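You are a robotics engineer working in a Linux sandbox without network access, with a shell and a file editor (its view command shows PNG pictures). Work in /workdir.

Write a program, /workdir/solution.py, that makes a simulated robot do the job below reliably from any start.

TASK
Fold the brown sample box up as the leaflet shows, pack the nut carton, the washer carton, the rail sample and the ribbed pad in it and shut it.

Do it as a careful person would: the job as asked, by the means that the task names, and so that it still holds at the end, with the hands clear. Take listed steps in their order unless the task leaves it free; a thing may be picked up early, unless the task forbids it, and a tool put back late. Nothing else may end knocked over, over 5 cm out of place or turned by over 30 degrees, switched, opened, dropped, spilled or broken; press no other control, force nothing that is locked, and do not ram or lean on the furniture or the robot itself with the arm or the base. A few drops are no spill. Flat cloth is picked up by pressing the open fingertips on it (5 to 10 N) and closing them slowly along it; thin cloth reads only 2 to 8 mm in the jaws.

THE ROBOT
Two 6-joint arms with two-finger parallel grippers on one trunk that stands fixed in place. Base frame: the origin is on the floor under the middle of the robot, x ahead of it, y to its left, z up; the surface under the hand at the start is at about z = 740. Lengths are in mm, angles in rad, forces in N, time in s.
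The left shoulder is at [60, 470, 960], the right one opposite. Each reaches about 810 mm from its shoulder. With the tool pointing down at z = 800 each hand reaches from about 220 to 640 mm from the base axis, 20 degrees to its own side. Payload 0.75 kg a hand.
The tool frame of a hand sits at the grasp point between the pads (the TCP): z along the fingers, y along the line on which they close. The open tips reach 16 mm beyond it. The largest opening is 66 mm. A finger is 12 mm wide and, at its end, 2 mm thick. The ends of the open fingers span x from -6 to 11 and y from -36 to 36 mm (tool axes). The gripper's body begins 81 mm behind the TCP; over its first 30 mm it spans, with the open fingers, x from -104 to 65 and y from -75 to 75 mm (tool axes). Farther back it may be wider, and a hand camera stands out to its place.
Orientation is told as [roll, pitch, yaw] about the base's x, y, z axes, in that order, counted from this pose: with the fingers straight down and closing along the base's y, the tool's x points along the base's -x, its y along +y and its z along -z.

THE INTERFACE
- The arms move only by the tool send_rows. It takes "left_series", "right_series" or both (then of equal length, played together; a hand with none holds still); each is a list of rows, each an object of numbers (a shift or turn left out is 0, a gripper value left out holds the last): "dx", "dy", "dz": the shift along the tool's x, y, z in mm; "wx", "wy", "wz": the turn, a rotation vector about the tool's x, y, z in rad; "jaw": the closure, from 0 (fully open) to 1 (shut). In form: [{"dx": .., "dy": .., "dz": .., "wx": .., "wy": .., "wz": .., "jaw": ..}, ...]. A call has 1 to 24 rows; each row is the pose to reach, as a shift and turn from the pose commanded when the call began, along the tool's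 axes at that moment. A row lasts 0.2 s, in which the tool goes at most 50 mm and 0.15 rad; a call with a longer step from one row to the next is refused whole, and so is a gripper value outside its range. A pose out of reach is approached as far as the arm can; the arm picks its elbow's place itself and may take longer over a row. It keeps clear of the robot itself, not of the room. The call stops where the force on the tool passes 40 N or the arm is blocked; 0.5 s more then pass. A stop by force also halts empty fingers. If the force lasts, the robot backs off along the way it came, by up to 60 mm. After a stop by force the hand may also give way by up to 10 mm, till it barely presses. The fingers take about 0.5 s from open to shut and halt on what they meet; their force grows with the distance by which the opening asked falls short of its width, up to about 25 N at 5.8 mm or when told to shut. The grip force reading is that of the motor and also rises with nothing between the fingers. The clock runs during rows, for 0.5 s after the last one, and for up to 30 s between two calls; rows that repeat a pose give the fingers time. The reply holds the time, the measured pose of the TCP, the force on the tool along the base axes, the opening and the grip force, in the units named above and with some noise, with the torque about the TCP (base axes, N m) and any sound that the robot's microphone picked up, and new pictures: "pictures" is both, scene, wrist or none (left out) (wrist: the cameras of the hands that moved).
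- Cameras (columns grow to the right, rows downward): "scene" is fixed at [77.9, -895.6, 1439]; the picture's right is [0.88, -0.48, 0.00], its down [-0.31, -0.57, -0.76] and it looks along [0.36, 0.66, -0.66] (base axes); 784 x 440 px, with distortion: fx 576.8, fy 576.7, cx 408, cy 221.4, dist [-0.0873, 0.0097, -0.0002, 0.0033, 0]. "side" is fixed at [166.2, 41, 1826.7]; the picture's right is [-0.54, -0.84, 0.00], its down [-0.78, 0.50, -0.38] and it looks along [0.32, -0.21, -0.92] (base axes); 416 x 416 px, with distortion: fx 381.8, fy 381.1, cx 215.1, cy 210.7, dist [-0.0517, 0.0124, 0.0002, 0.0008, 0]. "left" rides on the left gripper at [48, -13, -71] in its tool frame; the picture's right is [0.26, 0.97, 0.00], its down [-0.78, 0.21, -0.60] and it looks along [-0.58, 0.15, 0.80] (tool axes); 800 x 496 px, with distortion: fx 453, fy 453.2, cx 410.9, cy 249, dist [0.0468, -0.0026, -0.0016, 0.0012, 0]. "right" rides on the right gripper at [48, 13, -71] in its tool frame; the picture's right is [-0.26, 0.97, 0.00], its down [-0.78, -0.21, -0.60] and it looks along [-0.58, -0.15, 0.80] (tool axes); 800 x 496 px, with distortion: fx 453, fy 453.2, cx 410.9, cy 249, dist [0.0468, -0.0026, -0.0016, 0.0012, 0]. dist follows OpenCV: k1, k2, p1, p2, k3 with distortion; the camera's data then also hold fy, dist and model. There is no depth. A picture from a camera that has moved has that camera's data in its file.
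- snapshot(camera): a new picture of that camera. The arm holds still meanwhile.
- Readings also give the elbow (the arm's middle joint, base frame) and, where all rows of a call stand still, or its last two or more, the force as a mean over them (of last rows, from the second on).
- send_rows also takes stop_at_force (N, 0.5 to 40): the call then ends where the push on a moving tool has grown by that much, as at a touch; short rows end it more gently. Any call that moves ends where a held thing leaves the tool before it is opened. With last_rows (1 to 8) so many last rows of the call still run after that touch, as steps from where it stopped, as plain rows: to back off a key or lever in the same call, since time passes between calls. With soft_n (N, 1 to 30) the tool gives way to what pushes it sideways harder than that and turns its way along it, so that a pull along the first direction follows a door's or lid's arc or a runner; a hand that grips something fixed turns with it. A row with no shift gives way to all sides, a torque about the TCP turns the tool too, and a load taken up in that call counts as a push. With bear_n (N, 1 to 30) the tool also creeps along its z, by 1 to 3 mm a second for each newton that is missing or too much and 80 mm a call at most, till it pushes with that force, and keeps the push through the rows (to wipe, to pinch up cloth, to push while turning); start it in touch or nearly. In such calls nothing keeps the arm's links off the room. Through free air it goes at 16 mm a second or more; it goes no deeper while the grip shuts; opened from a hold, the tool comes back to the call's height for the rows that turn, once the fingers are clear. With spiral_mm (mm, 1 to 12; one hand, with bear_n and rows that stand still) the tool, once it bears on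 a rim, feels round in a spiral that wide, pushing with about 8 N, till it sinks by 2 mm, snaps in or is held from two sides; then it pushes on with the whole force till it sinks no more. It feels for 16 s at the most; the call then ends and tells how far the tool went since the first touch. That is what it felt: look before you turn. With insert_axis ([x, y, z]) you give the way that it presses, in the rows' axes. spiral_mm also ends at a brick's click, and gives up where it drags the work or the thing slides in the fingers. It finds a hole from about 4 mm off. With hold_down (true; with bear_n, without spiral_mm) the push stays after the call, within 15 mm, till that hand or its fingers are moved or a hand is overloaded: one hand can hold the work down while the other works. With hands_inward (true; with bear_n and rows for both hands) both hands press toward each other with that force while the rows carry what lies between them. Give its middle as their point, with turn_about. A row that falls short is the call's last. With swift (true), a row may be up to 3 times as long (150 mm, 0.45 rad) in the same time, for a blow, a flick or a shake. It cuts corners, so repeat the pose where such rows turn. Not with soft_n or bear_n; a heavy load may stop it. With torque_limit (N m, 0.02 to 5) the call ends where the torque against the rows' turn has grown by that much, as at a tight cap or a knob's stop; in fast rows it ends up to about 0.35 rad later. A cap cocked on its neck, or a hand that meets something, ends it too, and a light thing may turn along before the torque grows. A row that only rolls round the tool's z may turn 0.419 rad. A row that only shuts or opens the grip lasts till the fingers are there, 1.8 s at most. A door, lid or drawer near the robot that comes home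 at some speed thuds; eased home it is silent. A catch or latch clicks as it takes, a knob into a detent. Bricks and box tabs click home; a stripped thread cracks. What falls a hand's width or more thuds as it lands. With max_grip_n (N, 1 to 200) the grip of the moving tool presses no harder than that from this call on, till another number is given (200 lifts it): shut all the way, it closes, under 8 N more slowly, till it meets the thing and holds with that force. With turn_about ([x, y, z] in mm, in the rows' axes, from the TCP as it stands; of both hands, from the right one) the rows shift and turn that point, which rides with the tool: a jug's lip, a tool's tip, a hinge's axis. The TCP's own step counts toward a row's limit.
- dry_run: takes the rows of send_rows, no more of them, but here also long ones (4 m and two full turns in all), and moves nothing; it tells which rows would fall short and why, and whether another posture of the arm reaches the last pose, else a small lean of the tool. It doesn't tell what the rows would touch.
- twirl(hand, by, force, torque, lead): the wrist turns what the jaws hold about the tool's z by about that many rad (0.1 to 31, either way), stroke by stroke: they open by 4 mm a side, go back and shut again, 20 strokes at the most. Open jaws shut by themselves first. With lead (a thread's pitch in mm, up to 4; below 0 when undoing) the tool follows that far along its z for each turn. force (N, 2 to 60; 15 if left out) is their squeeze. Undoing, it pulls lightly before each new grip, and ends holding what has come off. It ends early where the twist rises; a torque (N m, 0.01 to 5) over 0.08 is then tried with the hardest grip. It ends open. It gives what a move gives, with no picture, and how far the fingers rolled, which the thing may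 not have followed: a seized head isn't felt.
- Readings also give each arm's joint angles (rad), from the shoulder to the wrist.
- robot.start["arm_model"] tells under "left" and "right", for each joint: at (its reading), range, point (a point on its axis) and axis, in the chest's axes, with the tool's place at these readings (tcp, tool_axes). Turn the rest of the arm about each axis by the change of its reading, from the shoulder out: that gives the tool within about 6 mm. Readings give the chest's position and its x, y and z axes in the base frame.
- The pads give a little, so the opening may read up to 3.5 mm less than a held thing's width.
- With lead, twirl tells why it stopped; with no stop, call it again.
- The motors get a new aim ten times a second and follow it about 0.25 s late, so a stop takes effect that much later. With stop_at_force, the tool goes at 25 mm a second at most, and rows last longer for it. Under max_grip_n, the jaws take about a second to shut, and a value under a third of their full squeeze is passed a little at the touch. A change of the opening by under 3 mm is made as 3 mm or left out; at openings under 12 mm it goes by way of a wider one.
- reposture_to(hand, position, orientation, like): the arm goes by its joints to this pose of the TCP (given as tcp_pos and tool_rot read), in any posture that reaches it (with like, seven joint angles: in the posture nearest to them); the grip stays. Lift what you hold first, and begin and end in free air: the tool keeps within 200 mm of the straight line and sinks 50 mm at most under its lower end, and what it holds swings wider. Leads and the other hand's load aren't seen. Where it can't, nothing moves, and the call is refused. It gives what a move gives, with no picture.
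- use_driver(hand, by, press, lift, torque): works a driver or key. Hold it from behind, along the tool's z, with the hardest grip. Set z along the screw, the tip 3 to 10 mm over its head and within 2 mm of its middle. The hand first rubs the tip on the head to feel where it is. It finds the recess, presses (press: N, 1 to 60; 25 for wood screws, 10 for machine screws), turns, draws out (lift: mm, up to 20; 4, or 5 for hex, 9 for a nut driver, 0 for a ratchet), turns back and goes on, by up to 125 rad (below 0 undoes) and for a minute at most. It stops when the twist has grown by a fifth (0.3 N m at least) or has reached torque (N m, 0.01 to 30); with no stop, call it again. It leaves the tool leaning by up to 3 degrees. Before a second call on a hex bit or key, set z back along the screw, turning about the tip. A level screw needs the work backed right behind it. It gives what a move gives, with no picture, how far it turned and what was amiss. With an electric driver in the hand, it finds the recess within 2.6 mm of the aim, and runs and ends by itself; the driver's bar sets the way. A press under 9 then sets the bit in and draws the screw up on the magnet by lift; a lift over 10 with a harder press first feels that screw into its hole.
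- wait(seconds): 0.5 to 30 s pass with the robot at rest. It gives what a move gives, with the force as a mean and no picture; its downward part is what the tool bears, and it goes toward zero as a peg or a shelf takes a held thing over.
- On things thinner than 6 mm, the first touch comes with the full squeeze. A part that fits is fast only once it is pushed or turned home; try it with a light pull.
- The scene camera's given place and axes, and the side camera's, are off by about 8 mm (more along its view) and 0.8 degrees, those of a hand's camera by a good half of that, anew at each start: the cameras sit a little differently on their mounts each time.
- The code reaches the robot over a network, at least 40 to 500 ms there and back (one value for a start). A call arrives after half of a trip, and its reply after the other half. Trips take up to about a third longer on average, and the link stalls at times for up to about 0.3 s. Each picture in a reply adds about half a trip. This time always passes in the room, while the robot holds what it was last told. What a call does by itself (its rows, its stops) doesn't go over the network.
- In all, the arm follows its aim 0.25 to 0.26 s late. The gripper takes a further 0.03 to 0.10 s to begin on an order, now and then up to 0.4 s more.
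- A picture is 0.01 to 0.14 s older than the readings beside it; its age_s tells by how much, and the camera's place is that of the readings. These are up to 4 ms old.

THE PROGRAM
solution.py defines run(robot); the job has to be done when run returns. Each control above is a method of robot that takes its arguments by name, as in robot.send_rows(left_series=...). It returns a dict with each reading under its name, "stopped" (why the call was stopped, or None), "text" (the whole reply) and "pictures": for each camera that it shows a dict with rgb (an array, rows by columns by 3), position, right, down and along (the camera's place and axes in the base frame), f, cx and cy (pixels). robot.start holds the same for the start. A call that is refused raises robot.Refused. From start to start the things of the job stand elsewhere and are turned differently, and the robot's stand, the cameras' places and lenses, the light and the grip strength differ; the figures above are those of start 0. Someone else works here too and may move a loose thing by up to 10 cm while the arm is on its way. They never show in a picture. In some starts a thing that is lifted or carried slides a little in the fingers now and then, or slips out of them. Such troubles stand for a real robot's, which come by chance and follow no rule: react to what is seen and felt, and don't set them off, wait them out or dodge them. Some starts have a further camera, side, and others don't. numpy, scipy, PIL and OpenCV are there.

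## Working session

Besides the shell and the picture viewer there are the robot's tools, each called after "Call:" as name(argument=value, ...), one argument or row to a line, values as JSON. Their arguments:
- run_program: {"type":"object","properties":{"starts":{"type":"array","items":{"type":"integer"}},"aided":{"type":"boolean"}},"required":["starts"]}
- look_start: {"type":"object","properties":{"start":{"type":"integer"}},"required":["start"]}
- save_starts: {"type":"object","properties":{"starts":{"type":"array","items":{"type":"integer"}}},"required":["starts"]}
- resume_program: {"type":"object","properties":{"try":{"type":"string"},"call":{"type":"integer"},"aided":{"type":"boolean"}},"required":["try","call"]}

Start 0 reads:
time_s: 0.0
left_tcp_pos: [351.1, 24.2, 998.7]
left_tool_rot: [0.014, 0.011, -0.005]
left_ft_force: [0.6, -1.1, -0.1]
left_torque: [-0.01, 0.01, -0.02]
left_gripper_width: 66.0
left_grip_force: 0.0
left_joint angles: [0.991, 0.705, 0.0, 0.703, 0.002, 1.751, 0.986]
left_elbow: [190.9, 269.0, 1150.1]
right_tcp_pos: [397.1, -355.1, 1061.8]
right_tool_rot: [-0.003, 0.011, 0.0]
right_ft_force: [0.3, -0.2, 0.7]
right_torque: [0.0, 0.02, 0.01]
right_gripper_width: 66.0
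right_grip_force: 0.1
right_joint angles: [0.328, -0.005, 0.0, 1.571, 0.0, 1.587, 0.326]
right_elbow: [114.9, -451.0, 1260.0]
chest position: [-0.2, 0.1, 960.0]
chest axes: [[1.0, 0.0, 0.0], [0.0, 1.0, 0.0], [0.0, 0.0, 1.0]]
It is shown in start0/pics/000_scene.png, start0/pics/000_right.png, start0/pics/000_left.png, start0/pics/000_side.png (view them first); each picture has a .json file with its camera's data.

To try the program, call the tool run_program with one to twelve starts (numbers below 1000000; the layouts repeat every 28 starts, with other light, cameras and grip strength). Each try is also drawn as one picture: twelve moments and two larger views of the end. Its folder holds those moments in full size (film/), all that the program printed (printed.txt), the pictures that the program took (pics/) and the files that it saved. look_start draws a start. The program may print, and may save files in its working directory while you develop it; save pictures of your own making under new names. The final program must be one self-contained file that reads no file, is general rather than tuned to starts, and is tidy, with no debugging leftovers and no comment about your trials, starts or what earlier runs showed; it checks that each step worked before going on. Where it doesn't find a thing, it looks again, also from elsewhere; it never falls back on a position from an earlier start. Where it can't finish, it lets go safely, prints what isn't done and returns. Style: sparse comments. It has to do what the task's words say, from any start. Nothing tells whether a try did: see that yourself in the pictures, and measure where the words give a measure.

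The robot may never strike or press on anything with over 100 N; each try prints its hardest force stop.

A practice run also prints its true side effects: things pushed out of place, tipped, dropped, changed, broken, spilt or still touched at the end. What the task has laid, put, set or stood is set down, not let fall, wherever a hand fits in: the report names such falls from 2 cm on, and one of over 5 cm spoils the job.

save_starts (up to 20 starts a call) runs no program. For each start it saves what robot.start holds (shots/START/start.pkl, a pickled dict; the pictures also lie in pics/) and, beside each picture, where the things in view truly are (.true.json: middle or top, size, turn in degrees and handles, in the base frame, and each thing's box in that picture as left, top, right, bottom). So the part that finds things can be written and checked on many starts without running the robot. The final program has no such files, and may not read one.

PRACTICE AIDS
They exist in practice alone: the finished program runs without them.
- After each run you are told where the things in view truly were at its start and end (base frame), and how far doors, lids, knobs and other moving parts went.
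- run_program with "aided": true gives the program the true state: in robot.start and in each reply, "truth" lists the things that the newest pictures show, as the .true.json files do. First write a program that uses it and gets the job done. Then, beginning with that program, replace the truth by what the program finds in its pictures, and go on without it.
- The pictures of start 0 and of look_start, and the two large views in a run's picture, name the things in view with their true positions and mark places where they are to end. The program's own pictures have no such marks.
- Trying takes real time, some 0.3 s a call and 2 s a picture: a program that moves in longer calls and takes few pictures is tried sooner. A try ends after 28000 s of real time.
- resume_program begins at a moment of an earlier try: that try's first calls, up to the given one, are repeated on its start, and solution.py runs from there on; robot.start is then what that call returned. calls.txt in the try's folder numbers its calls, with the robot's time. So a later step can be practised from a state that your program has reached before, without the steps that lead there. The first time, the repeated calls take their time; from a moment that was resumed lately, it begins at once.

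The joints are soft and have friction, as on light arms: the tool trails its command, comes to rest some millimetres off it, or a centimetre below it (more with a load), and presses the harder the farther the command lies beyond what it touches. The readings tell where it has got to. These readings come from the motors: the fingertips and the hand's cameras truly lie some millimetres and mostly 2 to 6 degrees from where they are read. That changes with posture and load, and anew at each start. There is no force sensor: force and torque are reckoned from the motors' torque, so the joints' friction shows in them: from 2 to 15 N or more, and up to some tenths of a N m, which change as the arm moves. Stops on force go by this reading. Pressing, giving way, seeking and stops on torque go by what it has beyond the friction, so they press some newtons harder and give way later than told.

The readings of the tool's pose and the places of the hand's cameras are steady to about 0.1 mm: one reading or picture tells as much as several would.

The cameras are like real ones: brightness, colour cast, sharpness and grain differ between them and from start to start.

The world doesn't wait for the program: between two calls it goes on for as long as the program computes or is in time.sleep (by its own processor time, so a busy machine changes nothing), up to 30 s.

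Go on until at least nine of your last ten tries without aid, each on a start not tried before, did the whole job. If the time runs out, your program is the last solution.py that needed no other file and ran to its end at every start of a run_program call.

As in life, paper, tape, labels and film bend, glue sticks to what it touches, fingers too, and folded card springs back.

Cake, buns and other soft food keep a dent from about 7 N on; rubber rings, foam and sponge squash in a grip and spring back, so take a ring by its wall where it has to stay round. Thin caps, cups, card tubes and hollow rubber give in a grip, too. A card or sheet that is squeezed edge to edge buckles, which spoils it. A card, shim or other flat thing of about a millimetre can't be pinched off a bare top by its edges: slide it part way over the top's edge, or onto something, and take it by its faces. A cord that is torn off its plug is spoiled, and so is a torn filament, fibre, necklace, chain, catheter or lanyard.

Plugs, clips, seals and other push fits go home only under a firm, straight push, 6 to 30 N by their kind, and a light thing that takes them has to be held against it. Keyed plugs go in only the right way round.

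```bash
cd /workdir; ls -laR . | head -50; cat start0/pics/*.json; nproc; free -g; python3 -c "import cv2, scipy, numpy; print(cv2.__version__, scipy.__version__, numpy.__version__)"; pip list 2>/dev/null
```

```text
.:
total 16
drwxr-xr-x  4 agent agent 4096 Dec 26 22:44 .
drwxr-xr-x 22 root  root  4096 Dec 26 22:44 ..
drwxr-xr-x  2 agent agent 4096 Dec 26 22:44 pics
drwxr-xr-x  3 agent agent 4096 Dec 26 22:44 start0

./pics:
total 8
drwxr-xr-x 2 agent agent 4096 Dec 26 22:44 .
drwxr-xr-x 4 agent agent 4096 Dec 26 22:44 ..

./start0:
total 12
drwxr-xr-x 3 agent agent 4096 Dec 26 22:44 .
drwxr-xr-x 4 agent agent 4096 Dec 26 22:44 ..
drwxr-xr-x 2 agent agent 4096 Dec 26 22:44 pics

./start0/pics:
total 1764
drwxr-xr-x 2 agent agent   4096 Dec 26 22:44 .
drwxr-xr-x 3 agent agent   4096 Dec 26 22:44 ..
-rw-r--r-- 1 agent agent    271 Jan  1  1970 000_left.json
-rw-r--r-- 1 agent agent 445676 Jan  1  1970 000_left.png
-rw-r--r-- 1 agent agent    276 Jan  1  1970 000_right.json
-rw-r--r-- 1 agent agent 498426 Jan  1  1970 000_right.png
-rw-r--r-- 1 agent agent    273 Jan  1  1970 000_scene.json
-rw-r--r-- 1 agent agent 551880 Jan  1  1970 000_scene.png
-rw-r--r-- 1 agent agent    272 Jan  1  1970 000_side.json
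-rw-r--r-- 1 agent agent 279780 Jan  1  1970 000_side.png
{"position": [303.8, 10.4, 1069.6], "right": [-0.2504, 0.968, 0.0182], "down": [0.7841, 0.1917, 0.5904], "along": [0.568, 0.1621, -0.8069], "f": 453.0, "cx": 410.9, "cy": 249.0, "fy": 453.2, "dist": [0.0468, -0.0026, -0.0016, 0.0012, 0], "model": "radial", "age_s": 0.12}{"position": [349.0, -341.2, 1132.5], "right": [0.2555, 0.9668, -0.004], "down": [0.783, -0.2045, 0.5875], "along": [0.5671, -0.1532, -0.8092], "f": 453.0, "cx": 410.9, "cy": 249.0, "fy": 453.2, "dist": [0.0468, -0.0026, -0.0016, 0.0012, 0], "model": "radial", "age_s": 0.101}{"position": [77.9, -895.6, 1439.0], "right": [0.877, -0.4805, 0.0], "down": [-0.3148, -0.5746, -0.7555], "along": [0.363, 0.6626, -0.6552], "f": 576.8, "cx": 408.0, "cy": 221.4, "fy": 576.7, "dist": [-0.0873, 0.0097, -0.0002, 0.0033, 0], "model": "radial", "age_s": 0.116}{"position": [166.2, 41.0, 1826.7], "right": [-0.5434, -0.8395, 0.0], "down": [-0.7757, 0.5021, -0.3824], "along": [0.321, -0.2078, -0.924], "f": 381.8, "cx": 215.1, "cy": 210.7, "fy": 381.1, "dist": [-0.0517, 0.0124, 0.0002, 0.0008, 0], "model": "radial", "age_s": 0.131}2
               total        used        free      shared  buff/cache   available
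Mem:               3           0           3           0           0           3
Swap:              0           0           0
4.12.0 1.16.1 2.3.5
```

View /workdir/start0/pics/000_scene.png

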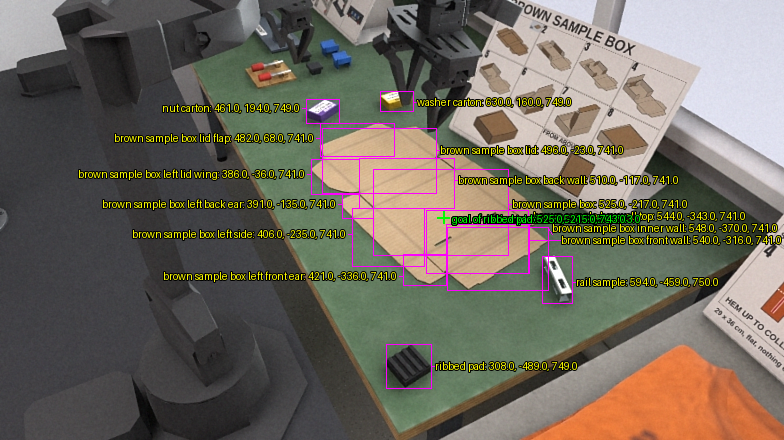

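View /workdir/start0/pics/000_right.png

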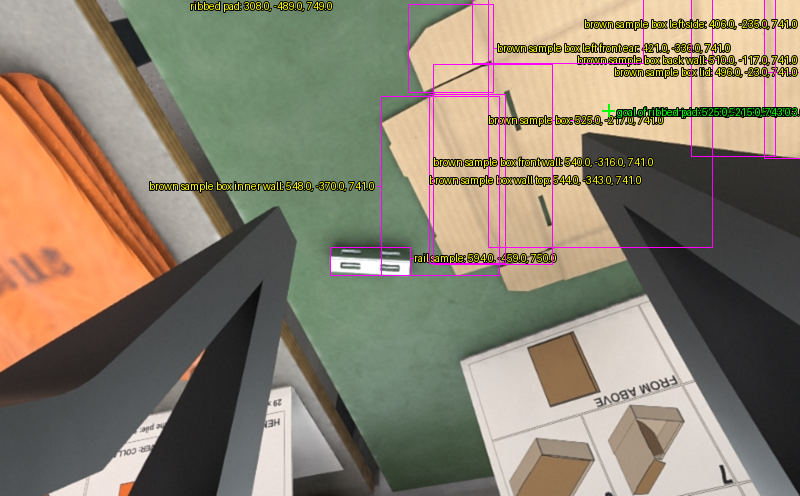

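View /workdir/start0/pics/000_left.png

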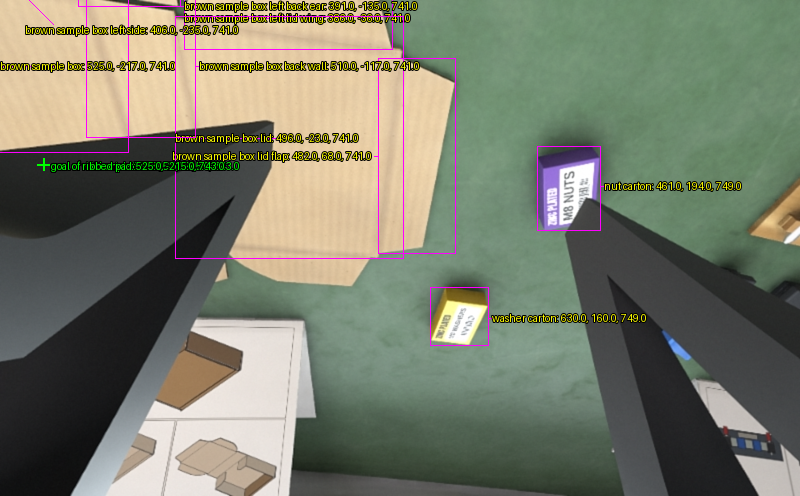

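View /workdir/start0/pics/000_side.png

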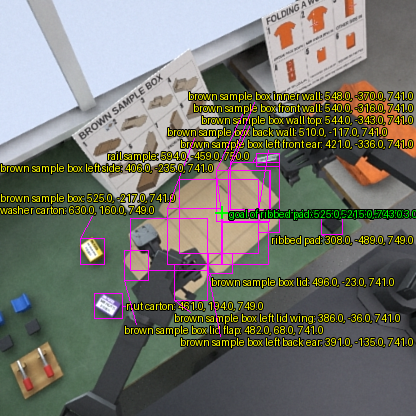

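Call:
save_starts(
  starts=[0,1,2,3,4,5,6,7,8,9,10,11,12,13,14,15,16,17,18,19],
)

```text
shots/0: start.pkl, pics/000_scene.true.json, pics/000_right.true.json, pics/000_left.true.json, pics/000_side.true.json
shots/1: start.pkl, pics/000_scene.true.json, pics/000_right.true.json, pics/000_left.true.json, pics/000_side.true.json
shots/2: start.pkl, pics/000_scene.true.json, pics/000_right.true.json, pics/000_left.true.json, pics/000_side.true.json
shots/3: start.pkl, pics/000_scene.true.json, pics/000_right.true.json, pics/000_left.true.json, pics/000_side.true.json
shots/4: start.pkl, pics/000_scene.true.json, pics/000_right.true.json, pics/000_left.true.json, pics/000_side.true.json
shots/5: start.pkl, pics/000_scene.true.json, pics/000_right.true.json, pics/000_left.true.json, pics/000_side.true.json
shots/6: start.pkl, pics/000_scene.true.json, pics/000_right.true.json, pics/000_left.true.json, pics/000_side.true.json
shots/7: start.pkl, pics/000_scene.true.json, pics/000_right.true.json, pics/000_left.true.json, pics/000_side.true.json
shots/8: start.pkl, pics/000_scene.true.json, pics/000_right.true.json, pics/000_left.true.json, pics/000_side.true.json
shots/9: start.pkl, pics/000_scene.true.json, pics/000_right.true.json, pics/000_left.true.json, pics/000_side.true.json
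shots/10: start.pkl, pics/000_scene.true.json, pics/000_right.true.json, pics/000_left.true.json, pics/000_side.true.json
shots/11: start.pkl, pics/000_scene.true.json, pics/000_right.true.json, pics/000_left.true.json, pics/000_side.true.json
shots/12: start.pkl, pics/000_scene.true.json, pics/000_right.true.json, pics/000_left.true.json, pics/000_side.true.json
shots/13: start.pkl, pics/000_scene.true.json, pics/000_right.true.json, pics/000_left.true.json, pics/000_side.true.json
shots/14: start.pkl, pics/000_scene.true.json, pics/000_right.true.json, pics/000_left.true.json, pics/000_side.true.json
shots/15: start.pkl, pics/000_scene.true.json, pics/000_right.true.json, pics/000_left.true.json, pics/000_side.true.json
shots/16: start.pkl, pics/000_scene.true.json, pics/000_right.true.json, pics/000_left.true.json, pics/000_side.true.json
shots/17: start.pkl, pics/000_scene.true.json, pics/000_right.true.json, pics/000_left.true.json, pics/000_side.true.json
shots/18: start.pkl, pics/000_scene.true.json, pics/000_right.true.json, pics/000_left.true.json, pics/000_side.true.json
shots/19: start.pkl, pics/000_scene.true.json, pics/000_right.true.json, pics/000_left.true.json, pics/000_side.true.json
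```

Call:
save_starts(
  starts=[20,21,22,23,24,25,26,27],
)

```text
shots/20: start.pkl, pics/000_scene.true.json, pics/000_right.true.json, pics/000_left.true.json, pics/000_side.true.json
shots/21: start.pkl, pics/000_scene.true.json, pics/000_right.true.json, pics/000_left.true.json, pics/000_side.true.json
shots/22: start.pkl, pics/000_scene.true.json, pics/000_right.true.json, pics/000_left.true.json, pics/000_side.true.json
shots/23: start.pkl, pics/000_scene.true.json, pics/000_right.true.json, pics/000_left.true.json, pics/000_side.true.json
shots/24: start.pkl, pics/000_scene.true.json, pics/000_right.true.json, pics/000_left.true.json, pics/000_side.true.json
shots/25: start.pkl, pics/000_scene.true.json, pics/000_right.true.json, pics/000_left.true.json, pics/000_side.true.json
shots/26: start.pkl, pics/000_scene.true.json, pics/000_right.true.json, pics/000_left.true.json, pics/000_side.true.json
shots/27: start.pkl, pics/000_scene.true.json, pics/000_right.true.json, pics/000_left.true.json, pics/000_side.true.json
```

```bash
cd /workdir; ls -la shots/0 shots/0/pics shots/1/pics; cat shots/0/pics/000_scene.true.json; python3 -c "
import pickle,pprint
s=pickle.load(open('shots/0/start.pkl','rb'))
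for k,v in s.items():
    if k=='pictures':
        for c,p in v.items(): print(c,{a:(b.shape if hasattr(b,'shape') and a=='rgb' else b) for a,b in p.items()})
    else: print(k,':',v)
"
```

```text
shots/0:
total 3860
drwxr-xr-x  3 agent agent    4096 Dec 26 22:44 .
drwxr-xr-x 30 agent agent    4096 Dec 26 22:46 ..
drwxr-xr-x  2 agent agent    4096 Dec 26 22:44 pics
-rw-r--r--  1 agent agent 3940304 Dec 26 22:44 start.pkl

shots/0/pics:
total 1768
drwxr-xr-x 2 agent agent   4096 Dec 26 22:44 .
drwxr-xr-x 3 agent agent   4096 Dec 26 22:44 ..
-rw-r--r-- 1 agent agent    271 Jan  1  1970 000_left.json
-rw-r--r-- 1 agent agent 447107 Jan  1  1970 000_left.png
-rw-r--r-- 1 agent agent   3187 Jan  1  1970 000_left.true.json
-rw-r--r-- 1 agent agent    276 Jan  1  1970 000_right.json
-rw-r--r-- 1 agent agent 497343 Jan  1  1970 000_right.png
-rw-r--r-- 1 agent agent   3219 Jan  1  1970 000_right.true.json
-rw-r--r-- 1 agent agent    273 Jan  1  1970 000_scene.json
-rw-r--r-- 1 agent agent 552161 Jan  1  1970 000_scene.png
-rw-r--r-- 1 agent agent   3372 Jan  1  1970 000_scene.true.json
-rw-r--r-- 1 agent agent    272 Jan  1  1970 000_side.json
-rw-r--r-- 1 agent agent 263624 Jan  1  1970 000_side.png
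-rw-r--r-- 1 agent agent   3372 Jan  1  1970 000_side.true.json

shots/1/pics:
total 1772
drwxr-xr-x 2 agent agent   4096 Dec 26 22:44 .
drwxr-xr-x 3 agent agent   4096 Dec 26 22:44 ..
-rw-r--r-- 1 agent agent    274 Jan  1  1970 000_left.json
-rw-r--r-- 1 agent agent 469960 Jan  1  1970 000_left.png
-rw-r--r-- 1 agent agent   3190 Jan  1  1970 000_left.true.json
-rw-r--r-- 1 agent agent    276 Jan  1  1970 000_right.json
-rw-r--r-- 1 agent agent 517850 Jan  1  1970 000_right.png
-rw-r--r-- 1 agent agent   3247 Jan  1  1970 000_right.true.json
-rw-r--r-- 1 agent agent    276 Jan  1  1970 000_scene.json
-rw-r--r-- 1 agent agent 541078 Jan  1  1970 000_scene.png
-rw-r--r-- 1 agent agent   3397 Jan  1  1970 000_scene.true.json
-rw-r--r-- 1 agent agent    273 Jan  1  1970 000_side.json
-rw-r--r-- 1 agent agent 237055 Jan  1  1970 000_side.png
-rw-r--r-- 1 agent agent   3366 Jan  1  1970 000_side.true.json
{"time_s": 0.0, "things": [{"name": "brown sample box", "centre": [525.0, -217.0, 741.0], "size": [193.0, 153.0, 3.0], "yaw": 9.0, "tilt": 0, "foot_top_z": [740.0, 743.0], "box": [373, 169, 508, 255]}, {"name": "nut carton", "centre": [461.0, 194.0, 749.0], "size": [62.0, 42.0, 19.0], "yaw": -152.0, "tilt": 0, "foot_top_z": [740.0, 759.0], "box": [306, 99, 339, 123]}, {"name": "brown sample box inside", "top": [525.0, -215.0, 743.0], "size": [166.0, 116.0], "yaw": 9.0}, {"name": "washer carton", "centre": [630.0, 160.0, 749.0], "size": [62.0, 42.0, 19.0], "yaw": -177.0, "tilt": 0, "foot_top_z": [740.0, 759.0], "box": [380, 91, 413, 111]}, {"name": "rail sample", "centre": [594.0, -459.0, 750.0], "size": [80.0, 20.0, 20.0], "yaw": -110.0, "tilt": 0, "foot_top_z": [740.0, 760.0], "box": [542, 256, 572, 303]}, {"name": "ribbed pad", "centre": [308.0, -489.0, 749.0], "size": [45.0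, 45.0, 18.0], "yaw": 8.0, "tilt": 0, "foot_top_z": [740.0, 758.0], "box": [386, 344, 431, 388]}, {"name": "brown sample box left lid wing", "centre": [386.0, -36.0, 741.0], "handles": [[371.0, -27.0, 741.0]], "moves": "turns", "axis": [-0.15, 0.99, 0.0], "pivot": [405.0, -36.0, 741.0], "now": 0.0, "shut_open": [90.0, 0.0], "box": [311, 159, 359, 194]}, {"name": "brown sample box lid flap", "centre": [482.0, 68.0, 741.0], "handles": [[481.0, 80.0, 741.0]], "moves": "turns", "axis": [0.99, 0.15, 0.0], "pivot": [485.0, 48.0, 741.0], "now": 0.0, "shut_open": [90.0, 0.0], "box": [320, 123, 394, 156]}, {"name": "brown sample box lid", "centre": [496.0, -23.0, 741.0], "moves": "turns", "axis": [0.99, 0.15, 0.0], "pivot": [507.0, -93.0, 741.0], "now": 0.0, "shut_open": [90.0, 0.0], "box": [322, 128, 436, 193]}, {"name": "brown sample box left back ear", "centre": [391.0, -135.0, 741.0], "handles": [[398.0, -114.0, 741.0]], "moves": "turns", "axis": [0.99, 0.15, 0.0], "pivot": [394.0, -162.0, 741.0], "now": 0.0, "shut_open": [90.0, 0.0], "box": [342, 193, 373, 218]}, {"name": "brown sample box left front ear", "centre": [421.0, -336.0, 741.0], "handles": [[434.0, -357.0, 741.0]], "moves": "turns", "axis": [-0.99, -0.15, 0.0], "pivot": [416.0, -307.0, 741.0], "now": -0.0, "shut_open": [90.0, 0.0], "box": [403, 254, 446, 285]}, {"name": "brown sample box back wall", "centre": [510.0, -117.0, 741.0], "moves": "turns", "axis": [0.99, 0.15, 0.0], "pivot": [514.0, -141.0, 741.0], "now": -0.0, "shut_open": [90.0, 0.0], "box": [359, 158, 454, 208]}, {"name": "brown sample box left side", "centre": [406.0, -235.0, 741.0], "moves": "turns", "axis": [-0.15, 0.99, 0.0], "pivot": [430.0, -231.0, 741.0], "now": 0.0, "shut_open": [90.0, 0.0], "box": [352, 208, 424, 266]}, {"name": "brown sample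 box wall top", "centre": [544.0, -343.0, 741.0], "moves": "turns", "axis": [-0.99, -0.15, 0.0], "pivot": [544.0, -340.0, 741.0], "now": -0.0, "shut_open": [90.0, 0.0], "box": [446, 224, 529, 273]}, {"name": "brown sample box front wall", "centre": [540.0, -316.0, 741.0], "moves": "turns", "axis": [-0.99, -0.15, 0.0], "pivot": [536.0, -292.0, 741.0], "now": -0.0, "shut_open": [90.0, 0.0], "box": [426, 210, 528, 273]}, {"name": "brown sample box inner wall", "centre": [548.0, -370.0, 741.0], "handles": [[550.0, -385.0, 741.0]], "moves": "turns", "axis": [-0.99, -0.15, 0.0], "pivot": [545.0, -347.0, 741.0], "now": 0.0, "shut_open": [90.0, 0.0], "box": [447, 227, 548, 290]}]}stopped : None
text : time_s: 0.0
left_tcp_pos: [351.1, 24.2, 998.7]
left_tool_rot: [0.014, 0.011, -0.005]
left_ft_force: [0.6, -1.1, -0.1]
left_torque: [-0.01, 0.01, -0.02]
left_gripper_width: 66.0
left_grip_force: 0.0
left_joint angles: [0.991, 0.705, 0.0, 0.703, 0.002, 1.751, 0.986]
left_elbow: [190.9, 269.0, 1150.1]
right_tcp_pos: [397.1, -355.1, 1061.8]
right_tool_rot: [-0.003, 0.011, 0.0]
right_ft_force: [0.3, -0.2, 0.7]
right_torque: [0.0, 0.02, 0.01]
right_gripper_width: 66.0
right_grip_force: 0.1
right_joint angles: [0.328, -0.005, 0.0, 1.571, 0.0, 1.587, 0.326]
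right_elbow: [114.9, -451.0, 1260.0]
chest position: [-0.2, 0.1, 960.0]
chest axes: [[1.0, 0.0, 0.0], [0.0, 1.0, 0.0], [0.0, 0.0, 1.0]]
time_s : 0.0
left_tcp_pos : [351.1, 24.2, 998.7]
left_tool_rot : [0.014, 0.011, -0.005]
left_ft_force : [0.6, -1.1, -0.1]
left_torque : [-0.01, 0.01, -0.02]
left_gripper_width : 66.0
left_grip_force : 0.0
left_joint angles : [0.991, 0.705, 0.0, 0.703, 0.002, 1.751, 0.986]
left_elbow : [190.9, 269.0, 1150.1]
right_tcp_pos : [397.1, -355.1, 1061.8]
right_tool_rot : [-0.003, 0.011, 0.0]
right_ft_force : [0.3, -0.2, 0.7]
right_torque : [0.0, 0.02, 0.01]
right_gripper_width : 66.0
right_grip_force : 0.1
right_joint angles : [0.328, -0.005, 0.0, 1.571, 0.0, 1.587, 0.326]
right_elbow : [114.9, -451.0, 1260.0]
chest position : [-0.2, 0.1, 960.0]
chest axes : [[1.0, 0.0, 0.0], [0.0, 1.0, 0.0], [0.0, 0.0, 1.0]]
scene {'position': array([  77.9, -895.6, 1439. ]), 'right': array([ 0.877 , -0.4805,  0.    ]), 'down': array([-0.3148, -0.5746, -0.7555]), 'along': array([ 0.363 ,  0.6626, -0.6552]), 'f': 576.8, 'cx': 408.0, 'cy': 221.4, 'fy': 576.7, 'dist': array([-0.0873,  0.0097, -0.0002,  0.0033,  0.    ]), 'model': 'radial', 'age_s': 0.116, 'rgb': (440, 784, 3)}
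right {'position': array([ 349. , -341.2, 1132.5]), 'right': array([ 0.2555,  0.9668, -0.004 ]), 'down': array([ 0.783 , -0.2045,  0.5875]), 'along': array([ 0.5671, -0.1532, -0.8092]), 'f': 453.0, 'cx': 410.9, 'cy': 249.0, 'fy': 453.2, 'dist': array([ 0.0468, -0.0026, -0.0016,  0.0012,  0.    ]), 'model': 'radial', 'age_s': 0.101, 'rgb': (496, 800, 3)}
left {'position': array([ 303.8,   10.4, 1069.6]), 'right': array([-0.2504,  0.968 ,  0.0182]), 'down': array([0.7841, 0.1917, 0.5904]), 'along': array([ 0.568 ,  0.1621, -0.8069]), 'f': 453.0, 'cx': 410.9, 'cy': 249.0, 'fy': 453.2, 'dist': array([ 0.0468, -0.0026, -0.0016,  0.0012,  0.    ]), 'model': 'radial', 'age_s': 0.12, 'rgb': (496, 800, 3)}
side {'position': array([ 166.2,   41. , 1826.7]), 'right': array([-0.5434, -0.8395,  0.    ]), 'down': array([-0.7757,  0.5021, -0.3824]), 'along': array([ 0.321 , -0.2078, -0.924 ]), 'f': 381.8, 'cx': 215.1, 'cy': 210.7, 'fy': 381.1, 'dist': array([-0.0517,  0.0124,  0.0002,  0.0008,  0.    ]), 'model': 'radial', 'age_s': 0.131, 'rgb': (416, 416, 3)}
arm_model : {'left': {'at': [0.99222, 0.70546, 0.0, 0.70267, 0.0014, 1.75091, 0.98594], 'range': [[-3.05433, 3.05433], [-1.81514, 1.22173], [0.0, 0.0], [0.03491, 3.10669], [-3.05433, 3.05433], [-1.8326, 2.19911], [-3.05433, 3.05433]], 'point': [[60.0, 470.0, -48.0], [60.0, 470.0, 0.0], [60.0, 470.0, 0.0], [191.2, 269.2, 189.8], [299.1, 104.0, 222.2], [353.1, 21.3, 238.4], [351.9, 22.8, 133.7]], 'axis': [[0.0, 0.0, -1.0], [0.8372, 0.5469, 0.0], [0.0, 0.0, 0.0], [0.8372, 0.5469, 0.0], [-0.5396, 0.8262, -0.162], [0.8374, 0.5467, -0.0014], [0.0107, -0.0139, 0.9998]], 'slides': [False, False, False, False, False, False, False], 'tcp': [351.0, 24.1, 38.7], 'tool_axes': [[-0.9999, 0.0056, 0.01], [0.0057, 0.9999, 0.0138], [-0.0099, 0.0139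, -0.9999]]}, 'right': {'at': [0.32812, -0.00471, 0.0, 1.57167, 0.00087, 1.58581, 0.3269], 'range': [[-3.05433, 3.05433], [-1.81514, 1.22173], [0.0, 0.0], [0.03491, 3.10669], [-3.05433, 3.05433], [-1.8326, 2.19911], [-3.05433, 3.05433]], 'point': [[60.0, -470.0, -48.1], [60.0, -470.0, 0.0], [60.0, -470.0, 0.0], [115.1, -451.3, 300.3], [304.4, -386.8, 301.0], [399.0, -354.6, 301.4], [397.9, -354.9, 196.7]], 'axis': [[0.0, 0.0, 1.0], [-0.3223, 0.9466, 0.0], [0.0, 0.0, 0.0], [-0.3223, 0.9466, 0.0], [0.9466, 0.3223, 0.0038], [-0.3223, 0.9466, 0.0008], [-0.0108, -0.0028, -0.9999]], 'slides': [False, False, False, False, False, False, False], 'tcp': [397.0, -355.1, 101.7], 'tool_axes': [[-1.0, -0.0005, 0.01], [-0.0005, 1.0, -0.0028], [-0.01, -0.0028, -0.9999]]}}
```

View /workdir/shots/0/pics/000_scene.png

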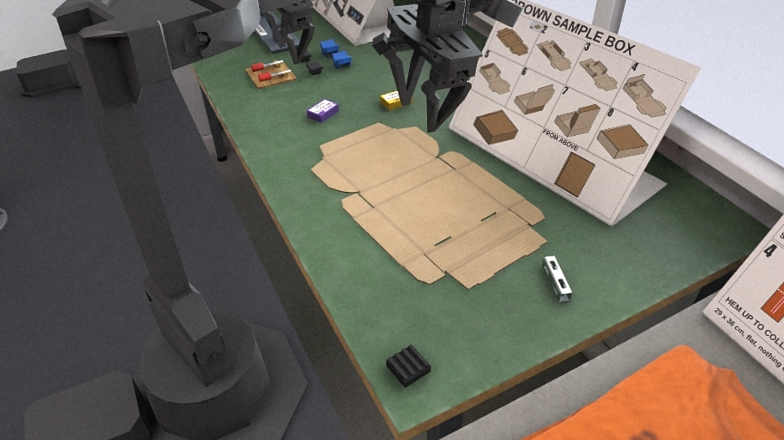

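```bash
cd /workdir; mkdir -p v; cat > mont.py <<'E'
import cv2,numpy as np,sys
def mont(ims,cols,scale=1.0,labels=None):
    ims=[cv2.resize(i,None,fx=scale,fy=scale,interpolation=cv2.INTER_AREA) for i in ims]
    h=max(i.shape[0] for i in ims); w=max(i.shape[1] for i in ims)
    rows=(len(ims)+cols-1)//cols
    o=np.zeros((rows*h,cols*w,3),np.uint8)
    for k,i in enumerate(ims):
        i=i.copy()
        if labels: cv2.putText(i,str(labels[k]),(3,16),0,0.55,(0,255,255),2)
        o[k//cols*h:k//cols*h+i.shape[0],k%cols*w:k%cols*w+i.shape[1]]=i
    return o
E
python3 -c "
from mont import *
ims=[cv2.imread(f'shots/{i}/pics/000_scene.png') for i in range(28)]
cv2.imwrite('v/m.png',mont(ims[:14],4,0.55,range(14)))
cv2.imwrite('v/m2.png',mont(ims[14:],4,0.55,range(14,28)))
"
python3 -c "
import json,pickle,numpy as np
for i in range(28):
    t={}
    for c in ['scene','side','left','right']:
        try:
            for x in json.load(open(f'shots/{i}/pics/000_{c}.true.json'))['things']: t[x['name']]=x
        except FileNotFoundError: pass
    s=pickle.load(open(f'shots/{i}/start.pkl','rb'))
    print(i,[ (n[:4],[int(a) for a in t[n]['centre']],int(t[n]['yaw'])) for n in ['brown sample box','nut carton','washer carton','rail sample','ribbed pad'] if n in t], list(s['pictures'])[3:], len(t))
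print({n:t[n].get('size') for n in t})
"
```

```text
0 [('brow', [525, -217, 741], 9), ('nut ', [461, 194, 749], -152), ('wash', [630, 160, 749], -177), ('rail', [594, -459, 750], -110), ('ribb', [308, -489, 749], 8)] ['side'] 16
1 [('brow', [460, -121, 741], 16), ('nut ', [544, 323, 749], 15), ('wash', [658, 238, 749], 27), ('rail', [714, -398, 750], 98), ('ribb', [451, -405, 749], 95)] ['side'] 16
2 [('brow', [441, -92, 741], 28), ('nut ', [297, 236, 749], -78), ('wash', [601, 251, 749], 160), ('rail', [302, -297, 750], 138), ('ribb', [562, -405, 749], -59)] ['side'] 16
3 [('brow', [390, -62, 741], 6), ('nut ', [319, 375, 749], 110), ('wash', [584, 323, 749], -28), ('rail', [486, -370, 750], 75), ('ribb', [588, -308, 749], -89)] ['side'] 16
4 [('brow', [463, -226, 741], 14), ('nut ', [635, 306, 749], -64), ('wash', [329, 159, 749], 161), ('rail', [354, -466, 750], -6), ('ribb', [532, -494, 749], 24)] ['side'] 16
5 [('brow', [362, -121, 741], 9), ('nut ', [423, 237, 749], 84), ('wash', [543, 234, 749], 1), ('rail', [424, -364, 750], -153), ('ribb', [515, -359, 749], -169)] ['side'] 16
6 [('brow', [395, 54, 741], -161), ('nut ', [394, 311, 749], -55), ('wash', [544, 268, 749], -78), ('rail', [280, -317, 750], -109), ('ribb', [676, -353, 749], -127)] ['side'] 16
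7 [('brow', [346, -161, 741], 0), ('nut ', [545, 228, 749], -160), ('wash', [404, 347, 749], -89), ('rail', [376, -385, 750], -83), ('ribb', [545, -321, 749], -179)] ['side'] 16
8 [('brow', [396, 34, 741], 13), ('nut ', [561, 354, 749], -140), ('wash', [450, 396, 749], -82), ('rail', [393, -331, 750], -5), ('ribb', [591, -336, 749], -175)] ['side'] 16
9 [('brow', [368, -15, 741], 30), ('nut ', [570, 212, 749], 96), ('wash', [452, 323, 749], 62), ('rail', [403, -355, 750], -52), ('ribb', [601, -263, 749], -177)] ['side'] 16
10 [('brow', [419, -126, 741], 2), ('nut ', [635, 244, 749], 130), ('wash', [436, 244, 749], 3), ('rail', [662, -346, 750], 153), ('ribb', [541, -360, 749], -63)] ['side'] 16
11 [('brow', [428, -189, 741], -17), ('nut ', [355, 132, 749], -8), ('wash', [482, 213, 749], -132), ('rail', [307, -397, 750], -124), ('ribb', [760, -336, 749], -153)] ['side'] 16
12 [('brow', [420, -125, 741], -20), ('nut ', [431, 298, 749], -84), ('wash', [438, 410, 749], -172), ('rail', [574, -359, 750], -147), ('ribb', [483, -395, 749], -122)] ['side'] 16
13 [('brow', [439, -20, 741], -6), ('nut ', [444, 424, 749], 42), ('wash', [607, 364, 749], 149), ('rail', [484, -284, 750], 42), ('ribb', [621, -373, 749], -167)] ['side'] 16
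14 [('brow', [422, -78, 741], 24), ('nut ', [563, 189, 749], 90), ('wash', [479, 245, 749], 167), ('rail', [571, -382, 750], -166), ('ribb', [446, -411, 749], -121)] ['side'] 16
15 [('brow', [409, -120, 741], 3), ('nut ', [449, 279, 749], -140), ('wash', [594, 213, 749], 0), ('rail', [354, -354, 750], 156), ('ribb', [558, -402, 749], -141)] ['side'] 16
16 [('brow', [376, -80, 741], 31), ('nut ', [307, 253, 749], -50), ('wash', [523, 269, 749], 98), ('rail', [304, -340, 750], -142), ('ribb', [540, -375, 749], -171)] ['side'] 16
17 [('brow', [433, -69, 741], 13), ('nut ', [297, 290, 749], -47), ('wash', [631, 256, 749], 20), ('rail', [353, -321, 750], 35), ('ribb', [526, -329, 749], -85)] ['side'] 16
18 [('brow', [445, 13, 741], -13), ('nut ', [370, 394, 749], -102), ('wash', [457, 367, 749], -59), ('rail', [542, -270, 750], 152), ('ribb', [573, -351, 749], -93)] ['side'] 16
19 [('brow', [380, -118, 741], 159), ('nut ', [382, 148, 749], 35), ('wash', [324, 278, 749], -137), ('rail', [537, -373, 750], -65), ('ribb', [436, -452, 749], 69)] ['side'] 16
20 [('brow', [396, -31, 741], 9), ('nut ', [701, 294, 749], -84), ('wash', [557, 275, 749], -82), ('rail', [384, -423, 750], -176), ('ribb', [555, -273, 749], 51)] ['side'] 16
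21 [('brow', [354, -187, 741], 38), ('nut ', [587, 223, 749], -123), ('wash', [471, 313, 749], -172), ('rail', [333, -471, 750], -50), ('ribb', [516, -478, 749], 118)] ['side'] 16
22 [('brow', [391, -27, 741], -1), ('nut ', [401, 390, 749], -74), ('wash', [616, 335, 749], 121), ('rail', [299, -327, 750], -104), ('ribb', [593, -235, 749], -45)] ['side'] 16
23 [('brow', [427, 13, 741], 36), ('nut ', [413, 371, 749], 47), ('wash', [578, 340, 749], -107), ('rail', [678, -265, 750], -133), ('ribb', [521, -248, 749], 2)] ['side'] 16
24 [('brow', [402, -45, 741], -8), ('nut ', [432, 356, 749], 172), ('wash', [293, 285, 749], -59), ('rail', [441, -330, 750], -111), ('ribb', [659, -319, 749], 154)] ['side'] 16
25 [('brow', [452, 12, 741], -16), ('nut ', [569, 337, 749], -22), ('wash', [329, 338, 749], -29), ('rail', [564, -270, 750], 149), ('ribb', [464, -322, 749], 116)] ['side'] 16
26 [('brow', [415, -32, 741], 31), ('nut ', [579, 363, 749], -64), ('wash', [410, 302, 749], -70), ('rail', [505, -317, 750], 157), ('ribb', [516, -414, 749], 125)] ['side'] 16
27 [('brow', [404, -105, 741], -26), ('nut ', [320, 334, 749], -102), ('wash', [530, 357, 749], 155), ('rail', [360, -376, 750], -162), ('ribb', [613, -315, 749], -175)] ['side'] 16
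{'brown sample box': [193.0, 153.0, 3.0], 'nut carton': [62.0, 42.0, 19.0], 'brown sample box inside': [166.0, 116.0], 'washer carton': [62.0, 42.0, 19.0], 'rail sample': [80.0, 20.0, 20.0], 'ribbed pad': [45.0, 45.0, 18.0], 'brown sample box right front ear': None, 'brown sample box left lid wing': None, 'brown sample box inner wall': None, 'brown sample box wall top': None, 'brown sample box left back ear': None, 'brown sample box front wall': None, 'brown sample box right side': None, 'brown sample box lid': None, 'brown sample box back wall': None, 'brown sample box left side': None}
```

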